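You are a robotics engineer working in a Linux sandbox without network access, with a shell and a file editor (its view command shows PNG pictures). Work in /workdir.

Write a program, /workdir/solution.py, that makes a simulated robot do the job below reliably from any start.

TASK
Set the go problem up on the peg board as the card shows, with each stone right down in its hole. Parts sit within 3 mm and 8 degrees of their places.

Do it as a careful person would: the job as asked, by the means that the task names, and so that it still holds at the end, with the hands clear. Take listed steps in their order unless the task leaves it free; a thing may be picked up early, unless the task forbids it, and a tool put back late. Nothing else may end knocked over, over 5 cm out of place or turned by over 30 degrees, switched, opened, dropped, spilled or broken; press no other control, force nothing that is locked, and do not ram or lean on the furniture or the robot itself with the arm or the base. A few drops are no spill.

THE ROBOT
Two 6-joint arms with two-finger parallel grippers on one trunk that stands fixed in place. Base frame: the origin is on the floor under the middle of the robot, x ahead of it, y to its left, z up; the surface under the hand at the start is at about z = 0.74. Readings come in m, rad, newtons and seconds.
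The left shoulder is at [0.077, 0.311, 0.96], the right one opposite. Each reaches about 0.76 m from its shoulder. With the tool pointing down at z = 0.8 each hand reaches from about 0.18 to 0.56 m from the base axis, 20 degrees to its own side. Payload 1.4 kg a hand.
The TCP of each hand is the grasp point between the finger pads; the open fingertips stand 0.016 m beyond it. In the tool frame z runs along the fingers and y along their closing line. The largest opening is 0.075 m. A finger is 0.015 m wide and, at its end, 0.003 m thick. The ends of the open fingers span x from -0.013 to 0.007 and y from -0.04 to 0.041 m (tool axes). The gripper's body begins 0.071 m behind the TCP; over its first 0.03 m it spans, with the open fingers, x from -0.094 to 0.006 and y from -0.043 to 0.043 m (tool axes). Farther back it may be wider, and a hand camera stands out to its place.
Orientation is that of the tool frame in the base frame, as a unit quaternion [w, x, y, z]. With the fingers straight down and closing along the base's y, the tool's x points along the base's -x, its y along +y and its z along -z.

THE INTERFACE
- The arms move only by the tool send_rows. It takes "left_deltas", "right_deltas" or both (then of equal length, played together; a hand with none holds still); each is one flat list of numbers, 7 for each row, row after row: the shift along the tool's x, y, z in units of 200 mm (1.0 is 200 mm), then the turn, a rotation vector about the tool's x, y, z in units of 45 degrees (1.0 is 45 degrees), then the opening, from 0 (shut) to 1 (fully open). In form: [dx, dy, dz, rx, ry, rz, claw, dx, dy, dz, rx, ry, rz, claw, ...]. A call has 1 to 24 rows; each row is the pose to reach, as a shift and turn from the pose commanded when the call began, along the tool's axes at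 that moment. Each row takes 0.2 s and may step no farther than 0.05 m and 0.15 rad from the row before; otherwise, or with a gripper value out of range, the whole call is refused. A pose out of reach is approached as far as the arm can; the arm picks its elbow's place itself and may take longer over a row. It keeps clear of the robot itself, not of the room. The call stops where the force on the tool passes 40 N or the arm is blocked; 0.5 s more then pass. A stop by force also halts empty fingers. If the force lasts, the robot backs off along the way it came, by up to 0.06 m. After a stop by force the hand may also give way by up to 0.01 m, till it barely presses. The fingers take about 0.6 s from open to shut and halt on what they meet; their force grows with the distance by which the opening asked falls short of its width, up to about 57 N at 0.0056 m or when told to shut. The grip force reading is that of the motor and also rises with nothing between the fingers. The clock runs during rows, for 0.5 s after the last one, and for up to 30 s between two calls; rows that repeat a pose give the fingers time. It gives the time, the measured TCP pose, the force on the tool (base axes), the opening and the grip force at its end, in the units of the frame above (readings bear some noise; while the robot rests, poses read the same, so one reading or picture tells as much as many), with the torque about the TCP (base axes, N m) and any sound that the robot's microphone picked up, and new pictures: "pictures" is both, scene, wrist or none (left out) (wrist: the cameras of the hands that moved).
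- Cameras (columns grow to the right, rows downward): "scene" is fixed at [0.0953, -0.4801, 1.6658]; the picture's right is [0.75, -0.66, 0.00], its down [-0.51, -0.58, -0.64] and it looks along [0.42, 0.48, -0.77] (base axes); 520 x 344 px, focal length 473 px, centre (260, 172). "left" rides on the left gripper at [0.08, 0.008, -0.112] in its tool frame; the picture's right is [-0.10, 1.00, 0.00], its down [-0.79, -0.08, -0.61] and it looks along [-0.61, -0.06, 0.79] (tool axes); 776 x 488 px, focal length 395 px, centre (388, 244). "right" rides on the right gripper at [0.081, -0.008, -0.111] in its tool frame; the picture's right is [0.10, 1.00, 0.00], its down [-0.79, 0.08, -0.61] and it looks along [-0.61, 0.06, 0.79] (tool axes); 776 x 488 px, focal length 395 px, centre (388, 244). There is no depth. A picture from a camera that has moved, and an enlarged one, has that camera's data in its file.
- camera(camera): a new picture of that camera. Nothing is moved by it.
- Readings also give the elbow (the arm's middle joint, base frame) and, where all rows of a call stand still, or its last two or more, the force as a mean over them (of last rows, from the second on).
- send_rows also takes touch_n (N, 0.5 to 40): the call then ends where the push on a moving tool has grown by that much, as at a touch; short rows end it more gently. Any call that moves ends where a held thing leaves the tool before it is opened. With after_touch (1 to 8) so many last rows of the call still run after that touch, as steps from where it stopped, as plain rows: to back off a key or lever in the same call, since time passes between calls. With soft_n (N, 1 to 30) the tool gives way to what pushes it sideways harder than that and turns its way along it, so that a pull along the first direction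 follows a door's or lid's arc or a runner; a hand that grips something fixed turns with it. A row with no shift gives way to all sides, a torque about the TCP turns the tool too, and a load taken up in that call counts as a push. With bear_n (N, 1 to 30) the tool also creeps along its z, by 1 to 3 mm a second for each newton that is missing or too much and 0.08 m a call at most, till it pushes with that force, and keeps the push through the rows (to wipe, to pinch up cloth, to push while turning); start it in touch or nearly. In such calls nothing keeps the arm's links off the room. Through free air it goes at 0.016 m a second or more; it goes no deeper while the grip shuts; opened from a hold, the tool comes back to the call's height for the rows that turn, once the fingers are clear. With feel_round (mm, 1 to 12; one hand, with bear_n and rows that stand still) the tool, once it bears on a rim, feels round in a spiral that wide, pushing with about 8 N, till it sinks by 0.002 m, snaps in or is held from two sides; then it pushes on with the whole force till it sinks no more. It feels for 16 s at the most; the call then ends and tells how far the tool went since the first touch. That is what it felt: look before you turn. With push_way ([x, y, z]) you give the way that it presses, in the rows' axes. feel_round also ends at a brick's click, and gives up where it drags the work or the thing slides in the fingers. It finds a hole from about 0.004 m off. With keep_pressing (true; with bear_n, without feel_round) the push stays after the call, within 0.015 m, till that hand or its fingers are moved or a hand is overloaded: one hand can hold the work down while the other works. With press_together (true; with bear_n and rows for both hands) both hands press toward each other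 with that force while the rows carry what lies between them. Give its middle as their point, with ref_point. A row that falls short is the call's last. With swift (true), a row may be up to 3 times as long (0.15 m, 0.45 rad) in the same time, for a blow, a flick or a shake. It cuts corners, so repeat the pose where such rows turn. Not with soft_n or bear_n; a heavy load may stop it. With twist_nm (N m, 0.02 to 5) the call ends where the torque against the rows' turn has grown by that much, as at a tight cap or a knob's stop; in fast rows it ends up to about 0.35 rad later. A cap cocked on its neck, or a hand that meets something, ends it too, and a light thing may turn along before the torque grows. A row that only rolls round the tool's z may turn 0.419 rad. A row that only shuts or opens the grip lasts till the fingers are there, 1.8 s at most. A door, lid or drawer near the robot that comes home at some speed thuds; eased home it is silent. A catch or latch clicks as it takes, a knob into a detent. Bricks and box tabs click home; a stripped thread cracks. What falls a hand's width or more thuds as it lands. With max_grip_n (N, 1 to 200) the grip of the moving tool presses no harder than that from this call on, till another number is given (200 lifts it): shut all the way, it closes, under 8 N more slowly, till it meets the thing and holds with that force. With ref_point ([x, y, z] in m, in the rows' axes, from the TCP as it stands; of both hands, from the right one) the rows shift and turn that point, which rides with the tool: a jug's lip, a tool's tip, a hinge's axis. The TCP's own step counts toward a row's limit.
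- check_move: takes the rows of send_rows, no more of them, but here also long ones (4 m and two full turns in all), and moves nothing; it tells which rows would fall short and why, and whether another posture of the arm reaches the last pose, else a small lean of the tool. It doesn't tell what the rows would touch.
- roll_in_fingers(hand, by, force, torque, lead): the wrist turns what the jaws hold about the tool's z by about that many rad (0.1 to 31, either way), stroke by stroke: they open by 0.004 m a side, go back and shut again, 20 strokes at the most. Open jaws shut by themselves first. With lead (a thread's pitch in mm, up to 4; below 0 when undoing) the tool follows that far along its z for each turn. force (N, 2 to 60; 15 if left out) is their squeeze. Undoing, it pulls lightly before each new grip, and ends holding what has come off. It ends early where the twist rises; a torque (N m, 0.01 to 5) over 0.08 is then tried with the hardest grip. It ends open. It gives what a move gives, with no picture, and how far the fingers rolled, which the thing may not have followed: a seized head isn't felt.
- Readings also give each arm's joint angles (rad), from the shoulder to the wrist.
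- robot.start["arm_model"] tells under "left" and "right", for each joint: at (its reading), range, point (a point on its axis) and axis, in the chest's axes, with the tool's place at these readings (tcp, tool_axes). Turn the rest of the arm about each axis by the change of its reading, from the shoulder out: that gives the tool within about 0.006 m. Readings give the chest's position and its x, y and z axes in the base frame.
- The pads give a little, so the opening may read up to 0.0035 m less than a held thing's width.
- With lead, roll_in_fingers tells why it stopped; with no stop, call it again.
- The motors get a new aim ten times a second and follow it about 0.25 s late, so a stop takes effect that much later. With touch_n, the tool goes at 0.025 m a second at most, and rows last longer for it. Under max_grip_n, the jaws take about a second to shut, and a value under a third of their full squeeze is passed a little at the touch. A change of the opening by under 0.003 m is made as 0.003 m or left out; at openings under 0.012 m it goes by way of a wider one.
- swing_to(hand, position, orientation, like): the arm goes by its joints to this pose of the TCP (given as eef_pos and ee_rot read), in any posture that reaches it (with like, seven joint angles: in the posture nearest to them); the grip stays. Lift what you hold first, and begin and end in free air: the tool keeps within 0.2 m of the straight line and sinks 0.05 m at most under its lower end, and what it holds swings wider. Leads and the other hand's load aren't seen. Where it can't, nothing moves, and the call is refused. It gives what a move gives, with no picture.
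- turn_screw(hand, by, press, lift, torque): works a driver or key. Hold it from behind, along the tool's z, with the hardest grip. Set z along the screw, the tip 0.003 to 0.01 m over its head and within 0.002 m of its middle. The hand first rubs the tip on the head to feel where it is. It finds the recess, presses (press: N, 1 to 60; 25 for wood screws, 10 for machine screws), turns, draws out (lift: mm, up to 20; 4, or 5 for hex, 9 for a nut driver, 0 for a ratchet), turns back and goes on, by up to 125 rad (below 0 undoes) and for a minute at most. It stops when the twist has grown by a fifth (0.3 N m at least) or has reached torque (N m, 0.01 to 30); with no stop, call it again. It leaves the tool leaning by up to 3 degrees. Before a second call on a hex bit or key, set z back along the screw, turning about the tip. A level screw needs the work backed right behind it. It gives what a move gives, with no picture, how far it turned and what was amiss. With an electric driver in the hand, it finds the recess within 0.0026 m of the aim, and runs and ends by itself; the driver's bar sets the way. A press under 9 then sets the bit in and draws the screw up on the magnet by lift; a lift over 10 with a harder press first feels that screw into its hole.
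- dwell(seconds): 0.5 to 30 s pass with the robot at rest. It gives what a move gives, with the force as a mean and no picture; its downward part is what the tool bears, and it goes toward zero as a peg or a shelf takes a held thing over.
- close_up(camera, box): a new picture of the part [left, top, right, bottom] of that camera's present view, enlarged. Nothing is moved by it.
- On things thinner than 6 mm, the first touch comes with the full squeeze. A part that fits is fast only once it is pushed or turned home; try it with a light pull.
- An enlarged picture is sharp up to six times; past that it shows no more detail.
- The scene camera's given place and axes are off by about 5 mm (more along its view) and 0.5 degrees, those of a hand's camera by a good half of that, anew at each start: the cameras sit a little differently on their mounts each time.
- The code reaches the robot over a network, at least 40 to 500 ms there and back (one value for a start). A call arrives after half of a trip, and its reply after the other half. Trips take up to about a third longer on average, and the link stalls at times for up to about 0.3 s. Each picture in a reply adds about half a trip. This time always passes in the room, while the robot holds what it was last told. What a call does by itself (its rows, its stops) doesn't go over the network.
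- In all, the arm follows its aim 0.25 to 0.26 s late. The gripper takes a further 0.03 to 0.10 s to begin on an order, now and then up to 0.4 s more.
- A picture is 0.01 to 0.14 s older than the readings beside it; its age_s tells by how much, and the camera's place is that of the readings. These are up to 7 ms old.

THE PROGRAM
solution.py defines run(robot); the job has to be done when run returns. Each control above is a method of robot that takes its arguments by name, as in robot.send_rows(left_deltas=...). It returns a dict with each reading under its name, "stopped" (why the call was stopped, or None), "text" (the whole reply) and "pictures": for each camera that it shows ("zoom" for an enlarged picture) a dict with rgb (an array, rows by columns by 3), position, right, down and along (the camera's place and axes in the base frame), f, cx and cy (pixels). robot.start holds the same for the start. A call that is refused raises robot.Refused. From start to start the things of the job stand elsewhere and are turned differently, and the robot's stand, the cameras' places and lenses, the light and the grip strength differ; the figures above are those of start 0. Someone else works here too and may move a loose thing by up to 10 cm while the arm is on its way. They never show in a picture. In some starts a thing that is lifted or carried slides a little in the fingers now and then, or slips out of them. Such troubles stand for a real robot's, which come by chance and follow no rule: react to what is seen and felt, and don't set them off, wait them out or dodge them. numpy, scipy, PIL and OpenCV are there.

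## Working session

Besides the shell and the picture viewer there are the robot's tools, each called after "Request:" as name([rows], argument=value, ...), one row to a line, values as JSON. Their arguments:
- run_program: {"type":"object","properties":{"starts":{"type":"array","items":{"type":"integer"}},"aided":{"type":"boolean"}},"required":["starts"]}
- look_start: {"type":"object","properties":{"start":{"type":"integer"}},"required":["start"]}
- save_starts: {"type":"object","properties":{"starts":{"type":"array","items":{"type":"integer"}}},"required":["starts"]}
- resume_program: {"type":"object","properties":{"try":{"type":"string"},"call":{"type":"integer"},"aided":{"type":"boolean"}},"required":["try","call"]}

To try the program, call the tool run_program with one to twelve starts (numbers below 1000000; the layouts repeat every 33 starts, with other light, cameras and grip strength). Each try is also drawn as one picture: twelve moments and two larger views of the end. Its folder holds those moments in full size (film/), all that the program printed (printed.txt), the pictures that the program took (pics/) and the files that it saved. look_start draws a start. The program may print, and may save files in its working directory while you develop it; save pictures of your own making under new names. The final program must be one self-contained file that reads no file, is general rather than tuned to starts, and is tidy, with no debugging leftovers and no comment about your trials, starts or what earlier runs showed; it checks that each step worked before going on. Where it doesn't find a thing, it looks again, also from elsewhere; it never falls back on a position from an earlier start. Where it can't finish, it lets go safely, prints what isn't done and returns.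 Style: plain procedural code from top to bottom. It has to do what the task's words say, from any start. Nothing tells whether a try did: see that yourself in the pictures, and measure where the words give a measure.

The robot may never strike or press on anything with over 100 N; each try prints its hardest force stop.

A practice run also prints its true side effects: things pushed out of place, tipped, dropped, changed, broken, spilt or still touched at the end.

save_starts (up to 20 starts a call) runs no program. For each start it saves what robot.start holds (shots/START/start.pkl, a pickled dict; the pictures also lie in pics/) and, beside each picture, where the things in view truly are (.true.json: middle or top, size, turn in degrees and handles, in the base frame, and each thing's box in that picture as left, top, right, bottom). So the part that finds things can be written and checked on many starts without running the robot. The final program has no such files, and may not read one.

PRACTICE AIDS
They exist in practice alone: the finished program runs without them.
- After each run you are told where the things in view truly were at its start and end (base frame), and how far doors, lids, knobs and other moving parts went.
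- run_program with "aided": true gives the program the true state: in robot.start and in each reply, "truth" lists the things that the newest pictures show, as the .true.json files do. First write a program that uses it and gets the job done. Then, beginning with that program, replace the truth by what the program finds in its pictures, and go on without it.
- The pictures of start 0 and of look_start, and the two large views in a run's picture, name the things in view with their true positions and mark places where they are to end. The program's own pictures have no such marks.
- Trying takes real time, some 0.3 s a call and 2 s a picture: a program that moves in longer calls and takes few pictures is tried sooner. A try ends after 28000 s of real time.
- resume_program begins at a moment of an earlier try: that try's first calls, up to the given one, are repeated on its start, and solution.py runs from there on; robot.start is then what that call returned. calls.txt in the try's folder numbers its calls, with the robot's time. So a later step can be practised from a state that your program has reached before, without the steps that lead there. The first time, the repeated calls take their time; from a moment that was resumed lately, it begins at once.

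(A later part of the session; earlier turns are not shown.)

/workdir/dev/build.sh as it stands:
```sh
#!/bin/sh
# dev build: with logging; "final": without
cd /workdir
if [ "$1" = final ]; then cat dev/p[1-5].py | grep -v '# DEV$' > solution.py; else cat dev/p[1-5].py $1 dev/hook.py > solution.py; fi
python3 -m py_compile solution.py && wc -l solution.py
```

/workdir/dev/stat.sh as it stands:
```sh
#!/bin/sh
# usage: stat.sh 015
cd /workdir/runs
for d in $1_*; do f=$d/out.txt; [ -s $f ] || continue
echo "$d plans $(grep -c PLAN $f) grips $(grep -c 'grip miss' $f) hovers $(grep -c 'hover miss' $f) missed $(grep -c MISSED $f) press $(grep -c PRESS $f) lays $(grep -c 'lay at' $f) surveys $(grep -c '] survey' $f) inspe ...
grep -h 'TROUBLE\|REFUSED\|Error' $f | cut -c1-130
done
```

Request:
run_program(starts=[233,266,262,253,250,246,245,247])

```text
start 233: the program ran to its end; ended at 1065 s after 557 calls; force stops 0; side effects: none; picture: runs/024_start233/film.png
truly, at the start (base frame, m): go board middle [0.565, -0.051, 0.75], turned -92.0 degrees; black go stone middle [0.487, 0.202, 0.762], turned 88.0 degrees; black go stone middle [0.485, 0.158, 0.762], turned 88.0 degrees; black go stone middle [0.531, 0.2, 0.762], turned 88.0 degrees; black go stone middle [0.529, 0.156, 0.762], turned 88.0 degrees; black go stone middle [0.575, 0.199, 0.762], turned 88.0 degrees; black go stone middle [0.573, 0.155, 0.762], turned 88.0 degrees; white go stone middle [0.494, -0.322, 0.762], turned 107.0 degrees; white go stone middle [0.507, -0.364, 0.762], turned 107.0 degrees; white go stone middle [0.536, -0.309, 0.762], turned 107.0 degrees; white go stone middle [0.549, -0.351, 0.762], turned 107.0 degrees; white go stone middle [0.574,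 -0.219, 0.752], turned 145.0 degrees; white go stone middle [0.591, -0.338, 0.762], turned 107.0 degrees; white go stone middle [0.621, -0.283, 0.762], turned 107.0 degrees; black stone rack middle [0.552, 0.178, 0.75], turned -92.0 degrees; white stone rack middle [0.564, -0.324, 0.75], turned -73.0 degrees
truly, at the end (base frame, m): go board middle [0.565, -0.051, 0.75], turned -92.0 degrees; black go stone middle [0.446, -0.047, 0.761], turned 0.0 degrees; black go stone middle [0.539, 0.04, 0.761], turned 41.0 degrees; black go stone middle [0.507, -0.019, 0.761], turned 113.0 degrees; black go stone middle [0.508, 0.011, 0.761], turned -26.0 degrees; black go stone middle [0.476, -0.048, 0.761], turned 78.0 degrees; black go stone middle [0.479, 0.042, 0.761], turned 93.0 degrees; white go stone middle [0.506, -0.049, 0.761], turned 128.0 degrees; white go stone middle [0.503, -0.109, 0.761], turned 38.0 degrees; white go stone middle [0.538, 0.01, 0.761], turned 60.0 degrees; white go stone middle [0.474, -0.078, 0.761], turned 68.0 degrees; white go stone middle [0.599, 0.038, 0.761], turned 79.0 degrees; white go stone middle [0.535, -0.05, 0.761], turned 128.0 degrees; white go stone middle [0.568, 0.009, 0.761], turned 75.0 degrees; white stone rack middle [0.564, -0.323, 0.751], turned -73.0 degrees
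the problem is set up

start 266: the program ran to its end; ended at 1223 s after 643 calls; force stops 0; side effects: none; picture: runs/024_start266/film.png
truly, at the start (base frame, m): go board middle [0.565, -0.051, 0.75], turned -92.0 degrees; black go stone middle [0.487, 0.202, 0.762], turned 88.0 degrees; black go stone middle [0.485, 0.158, 0.762], turned 88.0 degrees; black go stone middle [0.531, 0.2, 0.762], turned 88.0 degrees; black go stone middle [0.529, 0.156, 0.762], turned 88.0 degrees; black go stone middle [0.575, 0.199, 0.762], turned 88.0 degrees; black go stone middle [0.573, 0.155, 0.762], turned 88.0 degrees; white go stone middle [0.494, -0.322, 0.762], turned 107.0 degrees; white go stone middle [0.507, -0.364, 0.762], turned 107.0 degrees; white go stone middle [0.536, -0.309, 0.762], turned 107.0 degrees; white go stone middle [0.549, -0.351, 0.762], turned 107.0 degrees; white go stone middle [0.574, -0.219, 0.752], turned 144.0 degrees; white go stone middle [0.591, -0.338, 0.762], turned 107.0 degrees; white go stone middle [0.621, -0.283, 0.762], turned 107.0 degrees; white stone rack middle [0.564, -0.324, 0.75], turned -73.0 degrees
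truly, at the end (base frame, m): go board middle [0.565, -0.051, 0.75], turned -92.0 degrees; black go stone middle [0.446, -0.047, 0.761], turned -10.0 degrees; black go stone middle [0.539, 0.04, 0.761], turned -176.0 degrees; black go stone middle [0.507, -0.019, 0.761], turned 27.0 degrees; black go stone middle [0.508, 0.011, 0.761], turned -12.0 degrees; black go stone middle [0.476, -0.048, 0.761], turned 42.0 degrees; black go stone middle [0.479, 0.042, 0.761], turned 26.0 degrees; white go stone middle [0.505, -0.049, 0.761], turned 45.0 degrees; white go stone middle [0.503, -0.109, 0.761], turned -97.0 degrees; white go stone middle [0.537, 0.01, 0.761], turned -150.0 degrees; white go stone middle [0.474, -0.078, 0.761], turned 173.0 degrees; white go stone middle [0.599, 0.037, 0.761], turned -104.0 degrees; white go stone middle [0.535, -0.05, 0.761], turned 114.0 degrees; white go stone middle [0.568, 0.009, 0.761], turned 158.0 degrees; white stone rack middle [0.564, -0.323, 0.75], turned -73.0 degrees
the problem is set up

start 262: the program ran to its end; ended at 1181 s after 741 calls; force stops 0; side effects: none; picture: runs/024_start262/film.png
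truly, at the start (base frame, m): go board middle [0.574, 0.023, 0.75], turned -88.0 degrees; black go stone middle [0.52, 0.377, 0.749], turned -27.0 degrees; black go stone middle [0.485, 0.259, 0.762], turned 79.0 degrees; black go stone middle [0.537, 0.294, 0.762], turned 79.0 degrees; black go stone middle [0.528, 0.251, 0.762], turned 79.0 degrees; black go stone middle [0.58, 0.286, 0.762], turned 79.0 degrees; black go stone middle [0.571, 0.242, 0.762], turned 79.0 degrees; white go stone middle [0.51, -0.191, 0.762], turned 92.0 degrees; white go stone middle [0.512, -0.235, 0.762], turned 92.0 degrees; white go stone middle [0.546, -0.146, 0.752], turned -157.0 degrees; white go stone middle [0.556, -0.234, 0.762], turned 92.0 degrees; white go stone middle [0.598, -0.188, 0.762], turned 92.0 degrees; white go stone middle [0.6, -0.232, 0.762], turned 92.0 degrees; white go stone middle [0.642, -0.186, 0.762], turned 92.0 degrees
truly, at the end (base frame, m): go board middle [0.574, 0.023, 0.75], turned -88.0 degrees; black go stone middle [0.481, 0.111, 0.761], turned 130.0 degrees; black go stone middle [0.541, 0.112, 0.761], turned 98.0 degrees; black go stone middle [0.454, 0.019, 0.761], turned 140.0 degrees; black go stone middle [0.513, 0.051, 0.761], turned -19.0 degrees; black go stone middle [0.484, 0.02, 0.761], turned 100.0 degrees; black go stone middle [0.512, 0.082, 0.761], turned 115.0 degrees; white go stone middle [0.541, 0.083, 0.761], turned 99.0 degrees; white go stone middle [0.544, 0.023, 0.761], turned 116.0 degrees; white go stone middle [0.601, 0.114, 0.761], turned 18.0 degrees; white go stone middle [0.485, -0.009, 0.761], turned -140.0 degrees; white go stone middle [0.572, 0.084, 0.761], turned 71.0 degrees; white go stone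 middle [0.515, -0.038, 0.761], turned 151.0 degrees; white go stone middle [0.514, 0.022, 0.761], turned 70.0 degrees; black stone rack middle [0.555, 0.27, 0.75], turned -102.0 degrees
the problem is set up

start 253: the program ran to its end; ended at 1290 s after 623 calls; force stops 0; side effects: none; picture: runs/024_start253/film.png
truly, at the start (base frame, m): go board middle [0.56, 0.09, 0.75], turned -88.0 degrees; black go stone middle [0.504, 0.34, 0.762], turned 89.0 degrees; black go stone middle [0.503, 0.296, 0.762], turned 89.0 degrees; black go stone middle [0.541, 0.371, 0.752], turned 72.0 degrees; black go stone middle [0.547, 0.294, 0.762], turned 89.0 degrees; black go stone middle [0.592, 0.337, 0.762], turned 89.0 degrees; black go stone middle [0.591, 0.293, 0.762], turned 89.0 degrees; white go stone middle [0.495, -0.145, 0.762], turned 94.0 degrees; white go stone middle [0.498, -0.189, 0.762], turned 94.0 degrees; white go stone middle [0.539, -0.142, 0.762], turned 94.0 degrees; white go stone middle [0.542, -0.185, 0.762], turned 94.0 degrees; white go stone middle [0.583, -0.138, 0.762], turned 94.0 degrees; white go stone middle [0.586, -0.182, 0.762], turned 94.0 degrees; white go stone middle [0.627, -0.135, 0.762], turned 94.0 degrees; black stone rack middle [0.569, 0.316, 0.75], turned -91.0 degrees
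truly, at the end (base frame, m): go board middle [0.56, 0.09, 0.75], turned -88.0 degrees; black go stone middle [0.44, 0.086, 0.761], turned 156.0 degrees; black go stone middle [0.527, 0.179, 0.761], turned -80.0 degrees; black go stone middle [0.467, 0.177, 0.761], turned 22.0 degrees; black go stone middle [0.498, 0.148, 0.761], turned 88.0 degrees; black go stone middle [0.47, 0.087, 0.761], turned 54.0 degrees; black go stone middle [0.499, 0.118, 0.761], turned 2.0 degrees; white go stone middle [0.587, 0.181, 0.761], turned 150.0 degrees; white go stone middle [0.53, 0.089, 0.761], turned 150.0 degrees; white go stone middle [0.528, 0.149, 0.761], turned -85.0 degrees; white go stone middle [0.471, 0.057, 0.761], turned 17.0 degrees; white go stone middle [0.557, 0.15, 0.761], turned -154.0 degrees; white go stone middle [0.502, 0.028, 0.761], turned 150.0 degrees; white go stone middle [0.5, 0.088, 0.761], turned 98.0 degrees; black stone rack middle [0.57, 0.316, 0.75], turned -91.0 degrees
the problem is set up

start 250: the program ran to its end; ended at 1025 s after 622 calls; force stops 0; side effects: none; picture: runs/024_start250/film.png
truly, at the start (base frame, m): go board middle [0.523, -0.018, 0.75], turned -92.0 degrees; black go stone middle [0.439, 0.27, 0.762], turned 89.0 degrees; black go stone middle [0.438, 0.226, 0.762], turned 89.0 degrees; black go stone middle [0.483, 0.269, 0.762], turned 89.0 degrees; black go stone middle [0.482, 0.225, 0.762], turned 89.0 degrees; black go stone middle [0.527, 0.268, 0.762], turned 89.0 degrees; black go stone middle [0.526, 0.224, 0.762], turned 89.0 degrees; white go stone middle [0.443, -0.263, 0.762], turned 105.0 degrees; white go stone middle [0.454, -0.306, 0.762], turned 105.0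 degrees; white go stone middle [0.442, -0.206, 0.749], turned -5.0 degrees; white go stone middle [0.497, -0.294, 0.762], turned 105.0 degrees; white go stone middle [0.529, -0.203, 0.75], turned -138.0 degrees; white go stone middle [0.539, -0.282, 0.762], turned 105.0 degrees; white go stone middle [0.57, -0.228, 0.762], turned 105.0 degrees; white stone rack middle [0.512, -0.267, 0.75], turned -75.0 degrees; black stone rack middle [0.505, 0.246, 0.75], turned -91.0 degrees
truly, at the end (base frame, m): go board middle [0.523, -0.018, 0.75], turned -92.0 degrees; black go stone middle [0.403, -0.013, 0.761], turned 47.0 degrees; black go stone middle [0.497, 0.073, 0.761], turned -4.0 degrees; black go stone middle [0.465, 0.014, 0.761], turned 34.0 degrees; black go stone middle [0.436, 0.076, 0.761], turned 93.0 degrees; black go stone middle [0.434, -0.014, 0.761], turned 177.0 degrees; black go stone middle [0.466, 0.044, 0.761], turned 65.0 degrees; white go stone middle [0.525, 0.043, 0.761], turned 130.0 degrees; white go stone middle [0.461, -0.075, 0.761], turned 104.0 degrees; white go stone middle [0.556, 0.071, 0.761], turned 13.0 degrees; white go stone middle [0.432, -0.044, 0.761], turned -167.0 degrees; white go stone middle [0.495, 0.044, 0.761], turned 88.0 degrees; white go stone middle [0.493, -0.016, 0.761], turned 140.0 degrees; white go stone middle [0.463, -0.015, 0.761], turned 58.0 degrees; white stone rack middle [0.512, -0.267, 0.75], turned -75.0 degrees; black stone rack middle [0.504, 0.247, 0.75], turned -91.0 degrees
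the problem is set up

start 246: the program ran to its end; ended at 1471 s after 678 calls; force stops 0; side effects: none; picture: runs/024_start246/film.png
truly, at the start (base frame, m): go board middle [0.539, -0.01, 0.75], turned -88.0 degrees; black go stone middle [0.457, 0.275, 0.752], turned -72.0 degrees; black go stone middle [0.437, 0.204, 0.752], turned 13.0 degrees; black go stone middle [0.535, 0.248, 0.762], turned 90.0 degrees; black go stone middle [0.535, 0.204, 0.762], turned 90.0 degrees; black go stone middle [0.579, 0.248, 0.762], turned 90.0 degrees; black go stone middle [0.579, 0.204, 0.762], turned 90.0 degrees; white go stone middle [0.445, -0.237, 0.762], turned 91.0 degrees; white go stone middle [0.446, -0.281, 0.762], turned 91.0 degrees; white go stone middle [0.508, -0.202, 0.752], turned 133.0 degrees; white go stone middle [0.502, -0.317, 0.752], turned -157.0 degrees; white go stone middle [0.56, -0.2, 0.752], turned 141.0 degrees; white go stone middle [0.534, -0.28, 0.762], turned 91.0 degrees; white go stone middle [0.577, -0.235, 0.762], turned 91.0 degrees; white stone rack middle [0.512, -0.258, 0.75], turned -89.0 degrees
truly, at the end (base frame, m): go board middle [0.539, -0.01, 0.75], turned -88.0 degrees; black go stone middle [0.506, 0.078, 0.761], turned -27.0 degrees; black go stone middle [0.445, 0.076, 0.761], turned 122.0 degrees; black go stone middle [0.419, -0.015, 0.761], turned 37.0 degrees; black go stone middle [0.477, 0.048, 0.761], turned 82.0 degrees; black go stone middle [0.449, -0.014, 0.761], turned 41.0 degrees; black go stone middle [0.478, 0.017, 0.761], turned 32.0 degrees; white go stone middle [0.479, -0.012, 0.761], turned -142.0 degrees; white go stone middle [0.481, -0.073, 0.761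], turned -165.0 degrees; white go stone middle [0.565, 0.081, 0.761], turned 75.0 degrees; white go stone middle [0.537, 0.05, 0.761], turned 164.0 degrees; white go stone middle [0.507, 0.049, 0.761], turned 114.0 degrees; white go stone middle [0.45, -0.044, 0.761], turned 30.0 degrees; white go stone middle [0.509, -0.011, 0.761], turned 123.0 degrees; white stone rack middle [0.512, -0.258, 0.75], turned -89.0 degrees; black stone rack middle [0.556, 0.227, 0.75], turned -90.0 degrees
the problem is set up

start 245: the program ran to its end; ended at 1200 s after 630 calls; force stops 0; side effects: none; picture: runs/024_start245/film.png
truly, at the start (base frame, m): go board middle [0.526, -0.138, 0.75], turned -92.0 degrees; black go stone middle [0.411, 0.146, 0.752], turned 103.0 degrees; black go stone middle [0.467, 0.087, 0.762], turned 87.0 degrees; black go stone middle [0.503, 0.228, 0.747], turned -33.0 degrees; black go stone middle [0.511, 0.085, 0.762], turned 87.0 degrees; black go stone middle [0.557, 0.127, 0.762], turned 87.0 degrees; black go stone middle [0.555, 0.083, 0.762], turned 87.0 degrees; white go stone middle [0.456, -0.338, 0.762], turned 90.0 degrees; white go stone middle [0.442, -0.416, 0.752], turned 156.0 degrees; white go stone middle [0.5, -0.338, 0.762], turned 90.0 degrees; white go stone middle [0.5, -0.382, 0.762], turned 90.0 degrees; white go stone middle [0.544, -0.338, 0.762], turned 90.0 degrees; white go stone middle [0.544, -0.382, 0.762], turned 90.0 degrees; white go stone middle [0.588, -0.338, 0.762], turned 90.0 degrees; white stone rack middle [0.522, -0.36, 0.75], turned -90.0 degrees; black stone rack middle [0.534, 0.106, 0.75], turned -93.0 degrees
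truly, at the end (base frame, m): go board middle [0.526, -0.138, 0.75], turned -92.0 degrees; black go stone middle [0.439, -0.046, 0.761], turned 118.0 degrees; black go stone middle [0.467, -0.107, 0.761], turned -15.0 degrees; black go stone middle [0.499, -0.047, 0.761], turned 58.0 degrees; black go stone middle [0.406, -0.134, 0.761], turned 99.0 degrees; black go stone middle [0.436, -0.136, 0.761], turned 84.0 degrees; black go stone middle [0.468, -0.077, 0.761], turned 39.0 degrees; white go stone middle [0.498, -0.077, 0.761], turned -110.0 degrees; white go stone middle [0.559, -0.049, 0.761], turned -63.0 degrees; white go stone middle [0.528, -0.078, 0.761], turned 131.0 degrees; white go stone middle [0.435, -0.165, 0.761], turned 178.0 degrees; white go stone middle [0.466, -0.136, 0.761], turned 68.0 degrees; white go stone middle [0.464, -0.196, 0.761], turned 140.0 degrees; white go stone middle [0.496, -0.137, 0.761], turned 13.0 degrees; white stone rack middle [0.522, -0.36, 0.75], turned -90.0 degrees
the problem is set up

start 247: the program ran to its end; ended at 1046 s after 597 calls; force stops 0; side effects: none; picture: runs/024_start247/film.png
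truly, at the start (base frame, m): go board middle [0.574, -0.073, 0.75], turned -90.0 degrees; black go stone middle [0.48, 0.208, 0.752], turned -60.0 degrees; black go stone middle [0.506, 0.132, 0.762], turned 99.0 degrees; black go stone middle [0.543, 0.183, 0.762], turned 99.0 degrees; black go stone middle [0.55, 0.139, 0.762], turned 99.0 degrees; black go stone middle [0.564, 0.225, 0.752], turned 105.0 degrees; black go stone middle [0.593, 0.146, 0.762], turned 99.0 degrees; white go stone middle [0.496, -0.293, 0.762], turned 97.0 degrees; white go stone middle [0.476, -0.403, 0.749], turned 77.0 degrees; white go stone middle [0.539, -0.287, 0.762], turned 97.0 degrees; white go stone middle [0.545, -0.331, 0.762], turned 97.0 degrees; white go stone middle [0.583, -0.282, 0.762], turned 97.0 degrees; white go stone middle [0.588, -0.326, 0.762], turned 97.0 degrees; white go stone middle [0.627, -0.276, 0.762], turned 97.0 degrees; black stone rack middle [0.568, 0.164, 0.75], turned -81.0 degrees
truly, at the end (base frame, m): go board middle [0.575, -0.073, 0.75], turned -90.0 degrees; black go stone middle [0.485, 0.018, 0.761], turned 43.0 degrees; black go stone middle [0.515, -0.043, 0.761], turned 91.0 degrees; black go stone middle [0.485, -0.073, 0.761], turned 135.0 degrees; black go stone middle [0.455, -0.072, 0.761], turned 121.0 degrees; black go stone middle [0.545, 0.017, 0.761], turned 146.0 degrees; black go stone middle [0.515, -0.013, 0.761], turned 82.0 degrees; white go stone middle [0.545, -0.013, 0.761], turned 179.0 degrees; white go stone middle [0.605, 0.017, 0.761], turned 74.0 degrees; white go stone middle [0.575, -0.013, 0.761], turned 156.0 degrees; white go stone middle [0.514, -0.133, 0.761], turned 51.0 degrees; white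 go stone middle [0.514, -0.073, 0.761], turned 119.0 degrees; white go stone middle [0.484, -0.102, 0.761], turned 119.0 degrees; white go stone middle [0.545, -0.073, 0.761], turned 125.0 degrees; white stone rack middle [0.564, -0.306, 0.75], turned -83.0 degrees
the problem is set up
```

```bash
cd /workdir; sh dev/stat.sh 024; ls runs/024_start233 | head; grep -c DEV solution.py
```

```text
024_start233 plans 15 grips 16 hovers 33 missed 0 press 0 lays 1 surveys 2 inspects 2 notexact 0 troubles 0 seat 0.6 0.6 
024_start245 plans 15 grips 18 hovers 30 missed 0 press 0 lays 2 surveys 2 inspects 5 notexact 0 troubles 0 seat 0.5 0.7 
024_start246 plans 16 grips 21 hovers 35 missed 0 press 0 lays 2 surveys 2 inspects 7 notexact 0 troubles 0 seat 0.4 0.5 
024_start247 plans 14 grips 16 hovers 29 missed 0 press 0 lays 1 surveys 2 inspects 6 notexact 0 troubles 0 seat 0.6 0.6 
024_start250 plans 15 grips 16 hovers 37 missed 0 press 0 lays 2 surveys 2 inspects 4 notexact 0 troubles 0 seat 0.6 0.7 
024_start253 plans 15 grips 19 hovers 46 missed 0 press 0 lays 0 surveys 2 inspects 1 notexact 0 troubles 0 seat 0.7 1.0 
024_start262 plans 18 grips 27 hovers 48 missed 0 press 0 lays 3 surveys 2 inspects 5 notexact 0 troubles 0 seat 0.7 0.8 
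024_start266 plans 15 grips 21 hovers 44 missed 0 press 0 lays 1 surveys 2 inspects 2 notexact 0 troubles 0 seat 0.6 0.7 
calls.txt
film
film.png
out.txt
pics
printed.txt
rec.pkl
solution.py
23
```

```bash
cd /workdir; sh dev/build.sh final; echo "DEV/log/open/pickle:"; grep -n 'DEV\|log(\|open(\|pickle\|LAST' solution.py; echo "long lines:"; awk 'length>130{print FILENAME": "FNR}' solution.py; python3 - <<'EOF'
import ast,re
src=open('/workdir/solution.py').read(); t=ast.parse(src)
names=[n.name for n in t.body if isinstance(n,(ast.FunctionDef,ast.ClassDef))]
for n in t.body:
    if isinstance(n,ast.Assign):
        for x in ast.walk(n.targets[0]):
            if isinstance(x,ast.Name): names.append(x.id)
loads={x.id for x in ast.walk(t) if isinstance(x,ast.Name) and isinstance(x.ctx,ast.Load)}
print('unused globals',[n for n in names if n not in loads and n!='run'])
for f in t.body:
    if isinstance(f,ast.FunctionDef):
        st={x.id for x in ast.walk(f) if isinstance(x,ast.Name) and isinstance(x.ctx,ast.Store)}|{a.arg for a in f.args.args}
        ld={x.id for x in ast.walk(f) if isinstance(x,ast.Name) and isinstance(x.ctx,ast.Load)}
        u=st-ld-{'_'}
        if u: print(f.name,u)
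EOF
echo "comments:"; grep -n '#' solution.py | grep -v -- '-----'; cp solution.py dev/final_025.py; md5sum solution.py
```

```text
1788 solution.py
DEV/log/open/pickle:
338:    return dict(lens_of(picture), pose=pose, rgb=picture["rgb"], balance=arm["balance"], light=np.log(rgb.mean(2) + 8),
473:            if np.abs(np.log(np.linalg.svd(steps)[1] / PITCH + 1e-9)).max() < 0.3:
long lines:
unused globals []
comments:
18:# The things of the job.
33:# A stone's head and peg as (radius, height), from the middle of the head's straight side.
40:# A stone's outline shows a little too small, so it is nearer than its size tells.
43:# The arm: upper arm, forearm, wrist link, the forearm's bend, and the wrist's centre in the tool frame.
49:# How far the soft joints truly turn for each rad that their motors read.
53:# The joints stick, so every pose that matters is approached from this side, as in a descent.
59:# Cross-sections of a finger in the tool frame: z, x from, x to, inner face, outer face (from the jaw's gap).
63:# Where the tool looks at the board from to calibrate: x, y (to the arm's side) and z from the board, heading, slant.
525:    # Which 9 by 9 nodes are the board: those that take in all the holes, with nothing but wood between and round them.
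750:    # A band of the surface faces the eye where the cosine of the angle round the axis is above its limit.
1374:    # Square grips, across the head's straight side.
1379:    # Rough grips from any side, only to move the stone to free table.
1585:        # A peg that stands on the board tells how far from the camera it truly is.
1608:    # It topples if it is let go in the air, so the hand goes on till it bears on it, and eases off again.
535ddbc28f97338a49ef95e00733c992  solution.py
```

Request:
run_program(starts=[248,249,251,252,254,255,257,259,261,264])

```text
start 248: the program ran to its end; ended at 1593 s after 740 calls; force stops 0; side effects: none; picture: runs/025_start248/film.png
truly, at the start (base frame, m): go board middle [0.514, -0.033, 0.75], turned -92.0 degrees; black go stone middle [0.48, 0.275, 0.762], turned 78.0 degrees; black go stone middle [0.471, 0.232, 0.762], turned 78.0 degrees; black go stone middle [0.523, 0.266, 0.762], turned 78.0 degrees; black go stone middle [0.514, 0.223, 0.762], turned 78.0 degrees; black go stone middle [0.566, 0.257, 0.762], turned 78.0 degrees; black go stone middle [0.597, 0.136, 0.752], turned 108.0 degrees; white go stone middle [0.456, -0.238, 0.762], turned 90.0 degrees; white go stone middle [0.377, -0.317, 0.749], turned -179.0 degrees; white go stone middle [0.5, -0.238, 0.762], turned 90.0 degrees; white go stone middle [0.5, -0.282, 0.762], turned 90.0 degrees; white go stone middle [0.544, -0.238, 0.762], turned 90.0 degrees; white go stone middle [0.544, -0.282, 0.762], turned 90.0 degrees; white go stone middle [0.588, -0.238, 0.762], turned 90.0 degrees; white stone rack middle [0.522, -0.26, 0.75], turned -90.0 degrees; black stone rack middle [0.54, 0.24, 0.75], turned -102.0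 degrees
truly, at the end (base frame, m): go board middle [0.46, -0.029, 0.75], turned -92.0 degrees; black go stone middle [0.401, 0.003, 0.761], turned 67.0 degrees; black go stone middle [0.433, 0.062, 0.761], turned 142.0 degrees; black go stone middle [0.34, -0.026, 0.761], turned 30.0 degrees; black go stone middle [0.402, 0.032, 0.761], turned 37.0 degrees; black go stone middle [0.37, -0.026, 0.761], turned 120.0 degrees; black go stone middle [0.372, 0.064, 0.761], turned 89.0 degrees; white go stone middle [0.431, 0.032, 0.761], turned 117.0 degrees; white go stone middle [0.493, 0.06, 0.761], turned -144.0 degrees; white go stone middle [0.461, 0.031, 0.761], turned 155.0 degrees; white go stone middle [0.43, -0.028, 0.761], turned 86.0 degrees; white go stone middle [0.399, -0.027, 0.761], turned 113.0 degrees; white go stone middle [0.398, -0.087, 0.761], turned 88.0 degrees; white go stone middle [0.369, -0.056, 0.761], turned 132.0 degrees; white stone rack middle [0.522, -0.259, 0.75], turned -90.0 degrees; black stone rack middle [0.54, 0.24, 0.75], turned -102.0 degrees
the problem is set up

start 249: the program ran to its end; ended at 1170 s after 665 calls; force stops 0; side effects: none; picture: runs/025_start249/film.png
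truly, at the start (base frame, m): go board middle [0.507, -0.067, 0.75], turned -95.0 degrees; black go stone middle [0.388, 0.166, 0.752], turned 156.0 degrees; black go stone middle [0.473, 0.152, 0.762], turned 101.0 degrees; black go stone middle [0.508, 0.204, 0.762], turned 101.0 degrees; black go stone middle [0.469, 0.103, 0.748], turned -134.0 degrees; black go stone middle [0.551, 0.212, 0.762], turned 101.0 degrees; black go stone middle [0.559, 0.169, 0.762], turned 101.0 degrees; white go stone middle [0.437, -0.298, 0.762], turned 98.0 degrees; white go stone middle [0.443, -0.342, 0.762], turned 98.0 degrees; white go stone middle [0.48, -0.292, 0.762], turned 98.0 degrees; white go stone middle [0.499, -0.37, 0.752], turned 134.0 degrees; white go stone middle [0.524, -0.287, 0.762], turned 98.0 degrees; white go stone middle [0.53, -0.33, 0.762], turned 98.0 degrees; white go stone middle [0.567, -0.281, 0.762], turned 98.0 degrees; white stone rack middle [0.505, -0.311, 0.75], turned -82.0 degrees; black stone rack middle [0.534, 0.186, 0.75], turned -79.0 degrees
truly, at the end (base frame, m): go board middle [0.507, -0.067, 0.75], turned -95.0 degrees; black go stone middle [0.424, 0.03, 0.761], turned 2.0 degrees; black go stone middle [0.452, -0.003, 0.761], turned 73.0 degrees; black go stone middle [0.387, -0.058, 0.761], turned 157.0 degrees; black go stone middle [0.484, 0.024, 0.761], turned 4.0 degrees; black go stone middle [0.417, -0.06, 0.761], turned 135.0 degrees; black go stone middle [0.45, -0.032, 0.761], turned -1.0 degrees; white go stone middle [0.482, -0.005, 0.761], turned 131.0 degrees; white go stone middle [0.442, -0.122, 0.761], turned 108.0 degrees; white go stone middle [0.511, -0.007, 0.761], turned -162.0 degrees;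 white go stone middle [0.544, 0.02, 0.761], turned -107.0 degrees; white go stone middle [0.447, -0.062, 0.761], turned 123.0 degrees; white go stone middle [0.414, -0.09, 0.761], turned -177.0 degrees; white go stone middle [0.477, -0.065, 0.761], turned 71.0 degrees; white stone rack middle [0.505, -0.31, 0.75], turned -82.0 degrees; black stone rack middle [0.534, 0.187, 0.75], turned -79.0 degrees
the problem is set up

start 251: the program ran to its end; ended at 1696 s after 833 calls; force stops 0; side effects: none; picture: runs/025_start251/film.png
truly, at the start (base frame, m): go board middle [0.484, -0.071, 0.75], turned -87.0 degrees; black go stone middle [0.423, 0.229, 0.762], turned 91.0 degrees; black go stone middle [0.424, 0.185, 0.762], turned 91.0 degrees; black go stone middle [0.467, 0.23, 0.762], turned 91.0 degrees; black go stone middle [0.468, 0.186, 0.762], turned 91.0 degrees; black go stone middle [0.511, 0.23, 0.762], turned 91.0 degrees; black go stone middle [0.517, 0.094, 0.749], turned -165.0 degrees; white go stone middle [0.444, -0.282, 0.762], turned 89.0 degrees; white go stone middle [0.443, -0.326, 0.762], turned 89.0 degrees; white go stone middle [0.488, -0.283, 0.762], turned 89.0 degrees; white go stone middle [0.487, -0.327, 0.762], turned 89.0 degrees; white go stone middle [0.532, -0.283, 0.762], turned 89.0 degrees; white go stone middle [0.531, -0.327, 0.762], turned 89.0 degrees; white go stone middle [0.576, -0.284, 0.762], turned 89.0 degrees; black stone rack middle [0.489, 0.208, 0.75], turned -89.0 degrees; white stone rack middle [0.51, -0.305, 0.75], turned -91.0 degrees
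truly, at the end (base frame, m): go board middle [0.484, -0.071, 0.75], turned -87.0 degrees; black go stone middle [0.422, -0.045, 0.761], turned 41.0 degrees; black go stone middle [0.449, 0.017, 0.761], turned -150.0 degrees; black go stone middle [0.394, -0.076, 0.761], turned 130.0 degrees; black go stone middle [0.421, -0.015, 0.761], turned 79.0 degrees; black go stone middle [0.364, -0.078, 0.761], turned 101.0 degrees; black go stone middle [0.388, 0.014, 0.761], turned 131.0 degrees; white go stone middle [0.508, 0.021, 0.761], turned 136.0 degrees; white go stone middle [0.48, -0.011, 0.761], turned 41.0 degrees; white go stone middle [0.45, -0.012, 0.761], turned -128.0 degrees; white go stone middle [0.453, -0.072, 0.761], turned 92.0 degrees; white go stone middle [0.428, -0.135, 0.761], turned -79.0 degrees; white go stone middle [0.395, -0.106, 0.761], turned 114.0 degrees; white go stone middle [0.423, -0.074, 0.761], turned 130.0 degrees; white stone rack middle [0.51, -0.305, 0.75], turned -91.0 degrees; black stone rack middle [0.49, 0.208, 0.75], turned -89.0 degrees
the right arm stopped: stopped in row 15 (right hand): the held thing left the tool; the commanded pose is now the measured one
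the problem is set up

start 252: the program ran to its end; ended at 1026 s after 582 calls; force stops 0; side effects: none; picture: runs/025_start252/film.png
truly, at the start (base frame, m): go board middle [0.513, -0.018, 0.75], turned -90.0 degrees; black go stone middle [0.48, 0.256, 0.762], turned 87.0 degrees; black go stone middle [0.477, 0.212, 0.762], turned 87.0 degrees; black go stone middle [0.524, 0.253, 0.762], turned 87.0 degrees; black go stone middle [0.521, 0.209, 0.762], turned 87.0 degrees; black go stone middle [0.568, 0.251, 0.762], turned 87.0 degrees; black go stone middle [0.565, 0.207, 0.762], turned 87.0 degrees; white go stone middle [0.455, -0.246, 0.762], turned 95.0 degrees; white go stone middle [0.459, -0.289, 0.762], turned 95.0 degrees; white go stone middle [0.518, -0.203, 0.752], turned -24.0 degrees; white go stone middle [0.503, -0.286, 0.762], turned 95.0 degrees; white go stone middle [0.543, -0.238, 0.762], turned 95.0 degrees; white go stone middle [0.547, -0.282, 0.762], turned 95.0 degrees; white go stone middle [0.622, -0.228, 0.752], turned -83.0 degrees; white stone rack middle [0.523, -0.262, 0.75], turned -85.0 degrees; black stone rack middle [0.545, 0.23, 0.75], turned -93.0 degrees
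truly, at the end (base frame, m): go board middle [0.513, -0.018, 0.75], turned -90.0 degrees; black go stone middle [0.454, 0.013, 0.761], turned 101.0 degrees; black go stone middle [0.424, 0.073, 0.761], turned 4.0 degrees; black go stone middle [0.393, -0.017, 0.761], turned -35.0 degrees; black go stone middle [0.483, 0.072, 0.761], turned -79.0 degrees; black go stone middle [0.424, -0.017, 0.761], turned 98.0 degrees; black go stone middle [0.453, 0.043, 0.761], turned -162.0 degrees; white go stone middle [0.513, 0.043, 0.761], turned 73.0 degrees; white go stone middle [0.483, -0.017, 0.761], turned 109.0 degrees; white go stone middle [0.544, 0.073, 0.761], turned 106.0 degrees; white go stone middle [0.423, -0.047, 0.761], turned 95.0 degrees; white go stone middle [0.453, -0.017, 0.761], turned 65.0 degrees; white go stone middle [0.453, -0.077, 0.761], turned 95.0 degrees; white go stone middle [0.483, 0.043, 0.761], turned -79.0 degrees; white stone rack middle [0.523, -0.261, 0.75], turned -85.0 degrees; black stone rack middle [0.545, 0.231, 0.75], turned -94.0 degrees
the problem is set up

start 254: the program ran to its end; ended at 1022 s after 576 calls; force stops 0; side effects: none; picture: runs/025_start254/film.png
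truly, at the start (base frame, m): go board middle [0.573, -0.08, 0.75], turned -86.0 degrees; black go stone middle [0.484, 0.21, 0.762], turned 96.0 degrees; black go stone middle [0.488, 0.166, 0.762], turned 96.0 degrees; black go stone middle [0.528, 0.215, 0.762], turned 96.0 degrees; black go stone middle [0.532, 0.171, 0.762], turned 96.0 degrees; black go stone middle [0.571, 0.219, 0.762], turned 96.0 degrees; black go stone middle [0.568, 0.139, 0.752], turned 110.0 degrees; white go stone middle [0.506, -0.288, 0.762], turned 90.0 degrees; white go stone middle [0.506, -0.332, 0.762], turned 90.0 degrees; white go stone middle [0.55, -0.288, 0.762], turned 90.0 degrees; white go stone middle [0.55, -0.332, 0.762], turned 90.0 degrees; white go stone middle [0.594, -0.288, 0.762], turned 90.0 degrees; white go stone middle [0.594, -0.332, 0.762], turned 90.0 degrees; white go stone middle [0.638, -0.288, 0.762], turned 90.0 degrees; black stone rack middle [0.552, 0.195, 0.75], turned -84.0 degrees
truly, at the end (base frame, m): go board middle [0.573, -0.08, 0.75], turned -86.0 degrees; black go stone middle [0.511, -0.054, 0.761], turned 40.0 degrees; black go stone middle [0.536, 0.008, 0.761], turned -176.0 degrees; black go stone middle [0.483, -0.087, 0.761], turned 12.0 degrees; black go stone middle [0.509, -0.025, 0.761], turned 139.0 degrees; black go stone middle [0.453, -0.089, 0.761], turned 56.0 degrees; black go stone middle [0.476, 0.004, 0.761], turned 86.0 degrees; white go stone middle [0.596, 0.013, 0.761], turned -161.0 degrees; white go stone middle [0.543, -0.082, 0.761], turned 42.0 degrees; white go stone middle [0.539, -0.022, 0.761], turned 118.0 degrees; white go stone middle [0.485, -0.116, 0.761], turned 11.0 degrees; white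 go stone middle [0.568, -0.02, 0.761], turned 102.0 degrees; white go stone middle [0.517, -0.144, 0.761], turned 42.0 degrees; white go stone middle [0.513, -0.084, 0.761], turned -168.0 degrees; white stone rack middle [0.573, -0.31, 0.75], turned -90.0 degrees
the problem is set up

start 255: the program ran to its end; ended at 1098 s after 606 calls; force stops 0; side effects: none; picture: runs/025_start255/film.png
truly, at the start (base frame, m): go board middle [0.484, -0.105, 0.75], turned -90.0 degrees; black go stone middle [0.503, 0.174, 0.762], turned 92.0 degrees; black go stone middle [0.504, 0.13, 0.762], turned 92.0 degrees; black go stone middle [0.547, 0.175, 0.762], turned 92.0 degrees; black go stone middle [0.549, 0.078, 0.752], turned 5.0 degrees; black go stone middle [0.591, 0.177, 0.762], turned 92.0 degrees; black go stone middle [0.592, 0.133, 0.762], turned 92.0 degrees; white go stone middle [0.427, -0.337, 0.762], turned 95.0 degrees; white go stone middle [0.431, -0.381, 0.762], turned 95.0 degrees; white go stone middle [0.471, -0.333, 0.762], turned 95.0 degrees; white go stone middle [0.475, -0.377, 0.762], turned 95.0 degrees; white go stone middle [0.515, -0.329, 0.762], turned 95.0 degrees; white go stone middle [0.519, -0.373, 0.762], turned 95.0 degrees; white go stone middle [0.559, -0.325, 0.762], turned 95.0 degrees; white stone rack middle [0.495, -0.353, 0.75], turned -85.0 degrees; black stone rack middle [0.569, 0.154, 0.75], turned -88.0 degrees
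truly, at the end (base frame, m): go board middle [0.484, -0.105, 0.75], turned -90.0 degrees; black go stone middle [0.424, -0.046, 0.761], turned 121.0 degrees; black go stone middle [0.454, -0.016, 0.761], turned 166.0 degrees; black go stone middle [0.365, -0.107, 0.761], turned 57.0 degrees; black go stone middle [0.394, -0.016, 0.761], turned 23.0 degrees; black go stone middle [0.395, -0.106, 0.761], turned 83.0 degrees; black go stone middle [0.425, -0.076, 0.761], turned 83.0 degrees; white go stone middle [0.514, -0.015, 0.761], turned 161.0 degrees; white go stone middle [0.455, -0.105, 0.761], turned 155.0 degrees; white go stone middle [0.454, -0.046, 0.761], turned -166.0 degrees; white go stone middle [0.395, -0.136, 0.761], turned -17.0 degrees; white go stone middle [0.484, -0.045, 0.761], turned 124.0 degrees; white go stone middle [0.425, -0.166, 0.761], turned 29.0 degrees; white go stone middle [0.424, -0.106, 0.761], turned 140.0 degrees; white stone rack middle [0.495, -0.354, 0.75], turned -85.0 degrees
the problem is set up

start 257: the program ran to its end; ended at 1558 s after 795 calls; force stops 0; side effects: none; picture: runs/025_start257/film.png
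truly, at the start (base frame, m): go board middle [0.532, 0.024, 0.75], turned -89.0 degrees; black go stone middle [0.456, 0.292, 0.762], turned 90.0 degrees; black go stone middle [0.456, 0.248, 0.762], turned 90.0 degrees; black go stone middle [0.496, 0.324, 0.752], turned 9.0 degrees; black go stone middle [0.5, 0.248, 0.762], turned 90.0 degrees; black go stone middle [0.544, 0.292, 0.762], turned 90.0 degrees; black go stone middle [0.55, 0.212, 0.752], turned 108.0 degrees; white go stone middle [0.456, -0.188, 0.762], turned 90.0 degrees; white go stone middle [0.421, -0.251, 0.752], turned -103.0 degrees; white go stone middle [0.505, -0.155, 0.752], turned -104.0 degrees; white go stone middle [0.5, -0.232, 0.762], turned 90.0 degrees; white go stone middle [0.544, -0.188, 0.762], turned 90.0 degrees; white go stone middle [0.544, -0.232, 0.762], turned 90.0 degrees; white go stone middle [0.588, -0.188, 0.762], turned 90.0 degrees; white stone rack middle [0.522, -0.21, 0.75], turned -90.0 degrees; black stone rack middle [0.522, 0.27, 0.75], turned -90.0 degrees
truly, at the end (base frame, m): go board middle [0.532, 0.024, 0.75], turned -89.0 degrees; black go stone middle [0.411, 0.022, 0.761], turned 23.0 degrees; black go stone middle [0.471, 0.053, 0.761], turned -89.0 degrees; black go stone middle [0.5, 0.114, 0.761], turned -15.0 degrees; black go stone middle [0.47, 0.083, 0.761], turned 1.0 degrees; black go stone middle [0.442, 0.023, 0.761], turned 117.0 degrees; black go stone middle [0.44, 0.113, 0.761], turned -111.0 degrees; white go stone middle [0.501, 0.084, 0.761], turned 47.0 degrees; white go stone middle [0.473, -0.037, 0.761], turned -29.0 degrees; white go stone middle [0.56, 0.115, 0.761], turned 169.0 degrees; white go stone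 middle [0.502, 0.024, 0.761], turned 52.0 degrees; white go stone middle [0.531, 0.084, 0.761], turned 83.0 degrees; white go stone middle [0.442, -0.007, 0.761], turned 76.0 degrees; white go stone middle [0.472, 0.023, 0.761], turned 22.0 degrees; black stone rack middle [0.521, 0.271, 0.75], turned -90.0 degrees; white stone rack middle [0.522, -0.21, 0.75], turned -90.0 degrees
the problem is set up

start 259: the program ran to its end; ended at 1080 s after 558 calls; force stops 0; side effects: none; picture: runs/025_start259/film.png
truly, at the start (base frame, m): go board middle [0.527, -0.131, 0.75], turned -90.0 degrees; black go stone middle [0.47, 0.178, 0.752], turned -129.0 degrees; black go stone middle [0.507, 0.114, 0.762], turned 89.0 degrees; black go stone middle [0.552, 0.157, 0.762], turned 89.0 degrees; black go stone middle [0.551, 0.113, 0.762], turned 89.0 degrees; black go stone middle [0.596, 0.156, 0.762], turned 89.0 degrees; black go stone middle [0.595, 0.112, 0.762], turned 89.0 degrees; white go stone middle [0.445, -0.333, 0.762], turned 92.0 degrees; white go stone middle [0.447, -0.377, 0.762], turned 92.0 degrees; white go stone middle [0.489, -0.331, 0.762], turned 92.0 degrees; white go stone middle [0.491, -0.375, 0.762], turned 92.0 degrees; white go stone middle [0.533, -0.33, 0.762], turned 92.0 degrees; white go stone middle [0.535, -0.374, 0.762], turned 92.0 degrees; white go stone middle [0.577, -0.328, 0.762], turned 92.0 degrees; white stone rack middle [0.512, -0.353, 0.75], turned -88.0 degrees
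truly, at the end (base frame, m): go board middle [0.527, -0.131, 0.75], turned -90.0 degrees; black go stone middle [0.437, -0.041, 0.761], turned -144.0 degrees; black go stone middle [0.498, -0.041, 0.761], turned 108.0 degrees; black go stone middle [0.407, -0.131, 0.761], turned 86.0 degrees; black go stone middle [0.468, -0.071, 0.761], turned 125.0 degrees; black go stone middle [0.437, -0.131, 0.761], turned 48.0 degrees; black go stone middle [0.467, -0.101, 0.761], turned 26.0 degrees; white go stone middle [0.497, -0.071, 0.761], turned 157.0 degrees; white go stone middle [0.497, -0.131, 0.761], turned 22.0 degrees; white go stone middle [0.557, -0.041, 0.761], turned 134.0 degrees; white go stone middle [0.437, -0.161, 0.761], turned 163.0 degrees; white go stone middle [0.527, -0.071, 0.761], turned 30.0 degrees; white go stone middle [0.467, -0.191, 0.761], turned -21.0 degrees; white go stone middle [0.467, -0.131, 0.761], turned -162.0 degrees; white stone rack middle [0.511, -0.353, 0.75], turned -88.0 degrees
the problem is set up

start 261: the program ran to its end; ended at 954 s after 530 calls; force stops 0; side effects: none; picture: runs/025_start261/film.png
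truly, at the start (base frame, m): go board middle [0.5, -0.028, 0.75], turned -89.0 degrees; black go stone middle [0.432, 0.207, 0.752], turned 28.0 degrees; black go stone middle [0.478, 0.186, 0.762], turned 107.0 degrees; black go stone middle [0.507, 0.241, 0.762], turned 107.0 degrees; black go stone middle [0.52, 0.199, 0.762], turned 107.0 degrees; black go stone middle [0.549, 0.254, 0.762], turned 107.0 degrees; black go stone middle [0.562, 0.212, 0.762], turned 107.0 degrees; white go stone middle [0.455, -0.236, 0.762], turned 91.0 degrees; white go stone middle [0.456, -0.28, 0.762], turned 91.0 degrees; white go stone middle [0.499, -0.235, 0.762], turned 91.0 degrees; white go stone middle [0.5, -0.279, 0.762], turned 91.0 degrees; white go stone middle [0.543, -0.235, 0.762], turned 91.0 degrees; white go stone middle [0.544, -0.279, 0.762], turned 91.0 degrees; white go stone middle [0.587, -0.234, 0.762], turned 91.0 degrees; white stone rack middle [0.522, -0.257, 0.75], turned -89.0 degrees; black stone rack middle [0.535, 0.227, 0.75], turned -73.0 degrees
truly, at the end (base frame, m): go board middle [0.5, -0.028, 0.75], turned -89.0 degrees; black go stone middle [0.408, 0.061, 0.761], turned 64.0 degrees; black go stone middle [0.469, 0.061, 0.761], turned 66.0 degrees; black go stone middle [0.38, -0.03, 0.761], turned 81.0 degrees; black go stone middle [0.439, 0.031, 0.761], turned -174.0 degrees; black go stone middle [0.41, -0.03, 0.761], turned 155.0 degrees; black go stone middle [0.439, 0.001, 0.761], turned 42.0 degrees; white go stone middle [0.528, 0.063, 0.761], turned 153.0 degrees; white go stone middle [0.47, -0.028, 0.761], turned -139.0 degrees; white go stone middle [0.469, 0.032, 0.761], turned 87.0 degrees; white go stone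 middle [0.41, -0.059, 0.761], turned -108.0 degrees; white go stone middle [0.499, 0.032, 0.761], turned 169.0 degrees; white go stone middle [0.441, -0.089, 0.761], turned 94.0 degrees; white go stone middle [0.44, -0.029, 0.761], turned 72.0 degrees; white stone rack middle [0.522, -0.256, 0.75], turned -89.0 degrees; black stone rack middle [0.535, 0.227, 0.75], turned -73.0 degrees
the problem is set up

start 264: the program ran to its end; ended at 1163 s after 603 calls; force stops 0; side effects: none; picture: runs/025_start264/film.png
truly, at the start (base frame, m): go board middle [0.524, -0.03, 0.75], turned -92.0 degrees; black go stone middle [0.491, 0.263, 0.762], turned 101.0 degrees; black go stone middle [0.5, 0.22, 0.762], turned 101.0 degrees; black go stone middle [0.534, 0.272, 0.762], turned 101.0 degrees; black go stone middle [0.543, 0.228, 0.762], turned 101.0 degrees; black go stone middle [0.578, 0.28, 0.762], turned 101.0 degrees; black go stone middle [0.586, 0.237, 0.762], turned 101.0 degrees; white go stone middle [0.455, -0.229, 0.762], turned 90.0 degrees; white go stone middle [0.435, -0.324, 0.752], turned -104.0 degrees; white go stone middle [0.499, -0.229, 0.762], turned 90.0 degrees; white go stone middle [0.499, -0.273, 0.762], turned 90.0 degrees; white go stone middle [0.543, -0.229, 0.762], turned 90.0 degrees; white go stone middle [0.543, -0.273, 0.762], turned 90.0 degrees; white go stone middle [0.587, -0.229, 0.762], turned 90.0 degrees; white stone rack middle [0.521, -0.251, 0.75], turned -90.0 degrees; black stone rack middle [0.56, 0.254, 0.75], turned -79.0 degrees
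truly, at the end (base frame, m): go board middle [0.524, -0.03, 0.75], turned -92.0 degrees; black go stone middle [0.465, 0.002, 0.761], turned 33.0 degrees; black go stone middle [0.437, 0.063, 0.761], turned -35.0 degrees; black go stone middle [0.405, -0.026, 0.761], turned -168.0 degrees; black go stone middle [0.497, 0.061, 0.761], turned 10.0 degrees; black go stone middle [0.435, -0.027, 0.761], turned 85.0 degrees; black go stone middle [0.466, 0.032, 0.761], turned 69.0 degrees; white go stone middle [0.496, 0.031, 0.761], turned -160.0 degrees; white go stone middle [0.557, 0.059, 0.761], turned 140.0 degrees; white go stone middle [0.526, 0.03, 0.761], turned 93.0 degrees; white go stone middle [0.433, -0.058, 0.761], turned 165.0 degrees; white go stone middle [0.464, -0.028, 0.761], turned 88.0 degrees; white go stone middle [0.462, -0.088, 0.761], turned -32.0 degrees; white go stone middle [0.494, -0.029, 0.761], turned 42.0 degrees; white stone rack middle [0.521, -0.251, 0.75], turned -90.0 degrees; black stone rack middle [0.56, 0.254, 0.75], turned -79.0 degrees
the problem is set up
```

```bash
cd /workdir
cat > dev/chk025.py <<'EOF'
import numpy as np
T={
248:((.46,-.029,-92),".401 .003 .433 .062 .34 -.026 .402 .032 .37 -.026 .372 .064",".431 .032 .493 .06 .461 .031 .43 -.028 .399 -.027 .398 -.087 .369 -.056"),
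249:((.507,-.067,-95),".424 .03 .452 -.003 .387 -.058 .484 .024 .417 -.06 .45 -.032",".482 -.005 .442 -.122 .511 -.007 .544 .02 .447 -.062 .414 -.09 .477 -.065"),
251:((.484,-.071,-87),".422 -.045 .449 .017 .394 -.076 .421 -.015 .364 -.078 .388 .014",".508 .021 .48 -.011 .45 -.012 .453 -.072 .428 -.135 .395 -.106 .423 -.074"),
252:((.513,-.018,-90),".454 .013 .424 .073 .393 -.017 .483 .072 .424 -.017 .453 .043",".513 .043 .483 -.017 .544 .073 .423 -.047 .453 -.017 .453 -.077 .483 .043"),
254:((.573,-.08,-86),".511 -.054 .536 .008 .483 -.087 .509 -.025 .453 -.089 .476 .004",".596 .013 .543 -.082 .539 -.022 .485 -.116 .568 -.02 .517 -.144 .513 -.084"),
255:((.484,-.105,-90),".424 -.046 .454 -.016 .365 -.107 .394 -.016 .395 -.106 .425 -.076",".514 -.015 .455 -.105 .454 -.046 .395 -.136 .484 -.045 .425 -.166 .424 -.106"),
257:((.532,.024,-89),".411 .022 .471 .053 .5 .114 .47 .083 .442 .023 .44 .113",".501 .084 .473 -.037 .56 .115 .502 .024 .531 .084 .442 -.007 .472 .023"),
259:((.527,-.131,-90),".437 -.041 .498 -.041 .407 -.131 .468 -.071 .437 -.131 .467 -.101",".497 -.071 .497 -.131 .557 -.041 .437 -.161 .527 -.071 .467 -.191 .467 -.131"),
261:((.5,-.028,-89),".408 .061 .469 .061 .38 -.03 .439 .031 .41 -.03 .439 .001",".528 .063 .47 -.028 .469 .032 .41 -.059 .499 .032 .441 -.089 .44 -.029"),
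264:((.524,-.03,-92),".465 .002 .437 .063 .405 -.026 .497 .061 .435 -.027 .466 .032",".496 .031 .557 .059 .526 .03 .433 -.058 .464 -.028 .462 -.088 .494 -.029")}
want=["B2 B4 C3 D3 E1 E2","B6 C4 C5 E3 E4 F2 G3"]
for s,((x,y,a),*cols) in T.items():
    a=np.radians(a+90); R=np.array([[np.cos(a),-np.sin(a)],[np.sin(a),np.cos(a)]]); ok=True; worst=0
    for c,w in zip(cols,want):
        P=(np.array(c.split(),float).reshape(-1,2)-[x,y])@R/.03; N=np.round(P); worst=max(worst,np.linalg.norm(P-N,axis=1).max()*30)
        ok&=' '.join(sorted("ABCDEFGHJ"[int(4-n[1])]+str(int(n[0]+5)) for n in N))==w
    print(s,'holes match the card' if ok else 'WRONG','worst offset %.1f mm'%worst)
EOF
python3 dev/chk025.py; md5sum solution.py dev/final_025.py runs/025_start251/solution.py; grep -n -i 'left the tool\|thud\|sound' runs/025_start*/calls.txt | cut -c1-220 | head; head -5 runs/025_start251/calls.txt | cut -c1-200
```

```text
248 holes match the card worst offset 1.2 mm
249 holes match the card worst offset 1.6 mm
251 holes match the card worst offset 1.4 mm
252 holes match the card worst offset 1.4 mm
254 holes match the card worst offset 1.3 mm
255 holes match the card worst offset 2.2 mm
257 holes match the card worst offset 1.0 mm
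259 holes match the card worst offset 1.0 mm
261 holes match the card worst offset 0.8 mm
264 holes match the card worst offset 1.2 mm
535ddbc28f97338a49ef95e00733c992  solution.py
535ddbc28f97338a49ef95e00733c992  dev/final_025.py
535ddbc28f97338a49ef95e00733c992  runs/025_start251/solution.py
1 3.3 s send_rows
2 6.7 s send_rows
3 7.0 s camera
4 9.6 s send_rows
5 9.9 s camera
```

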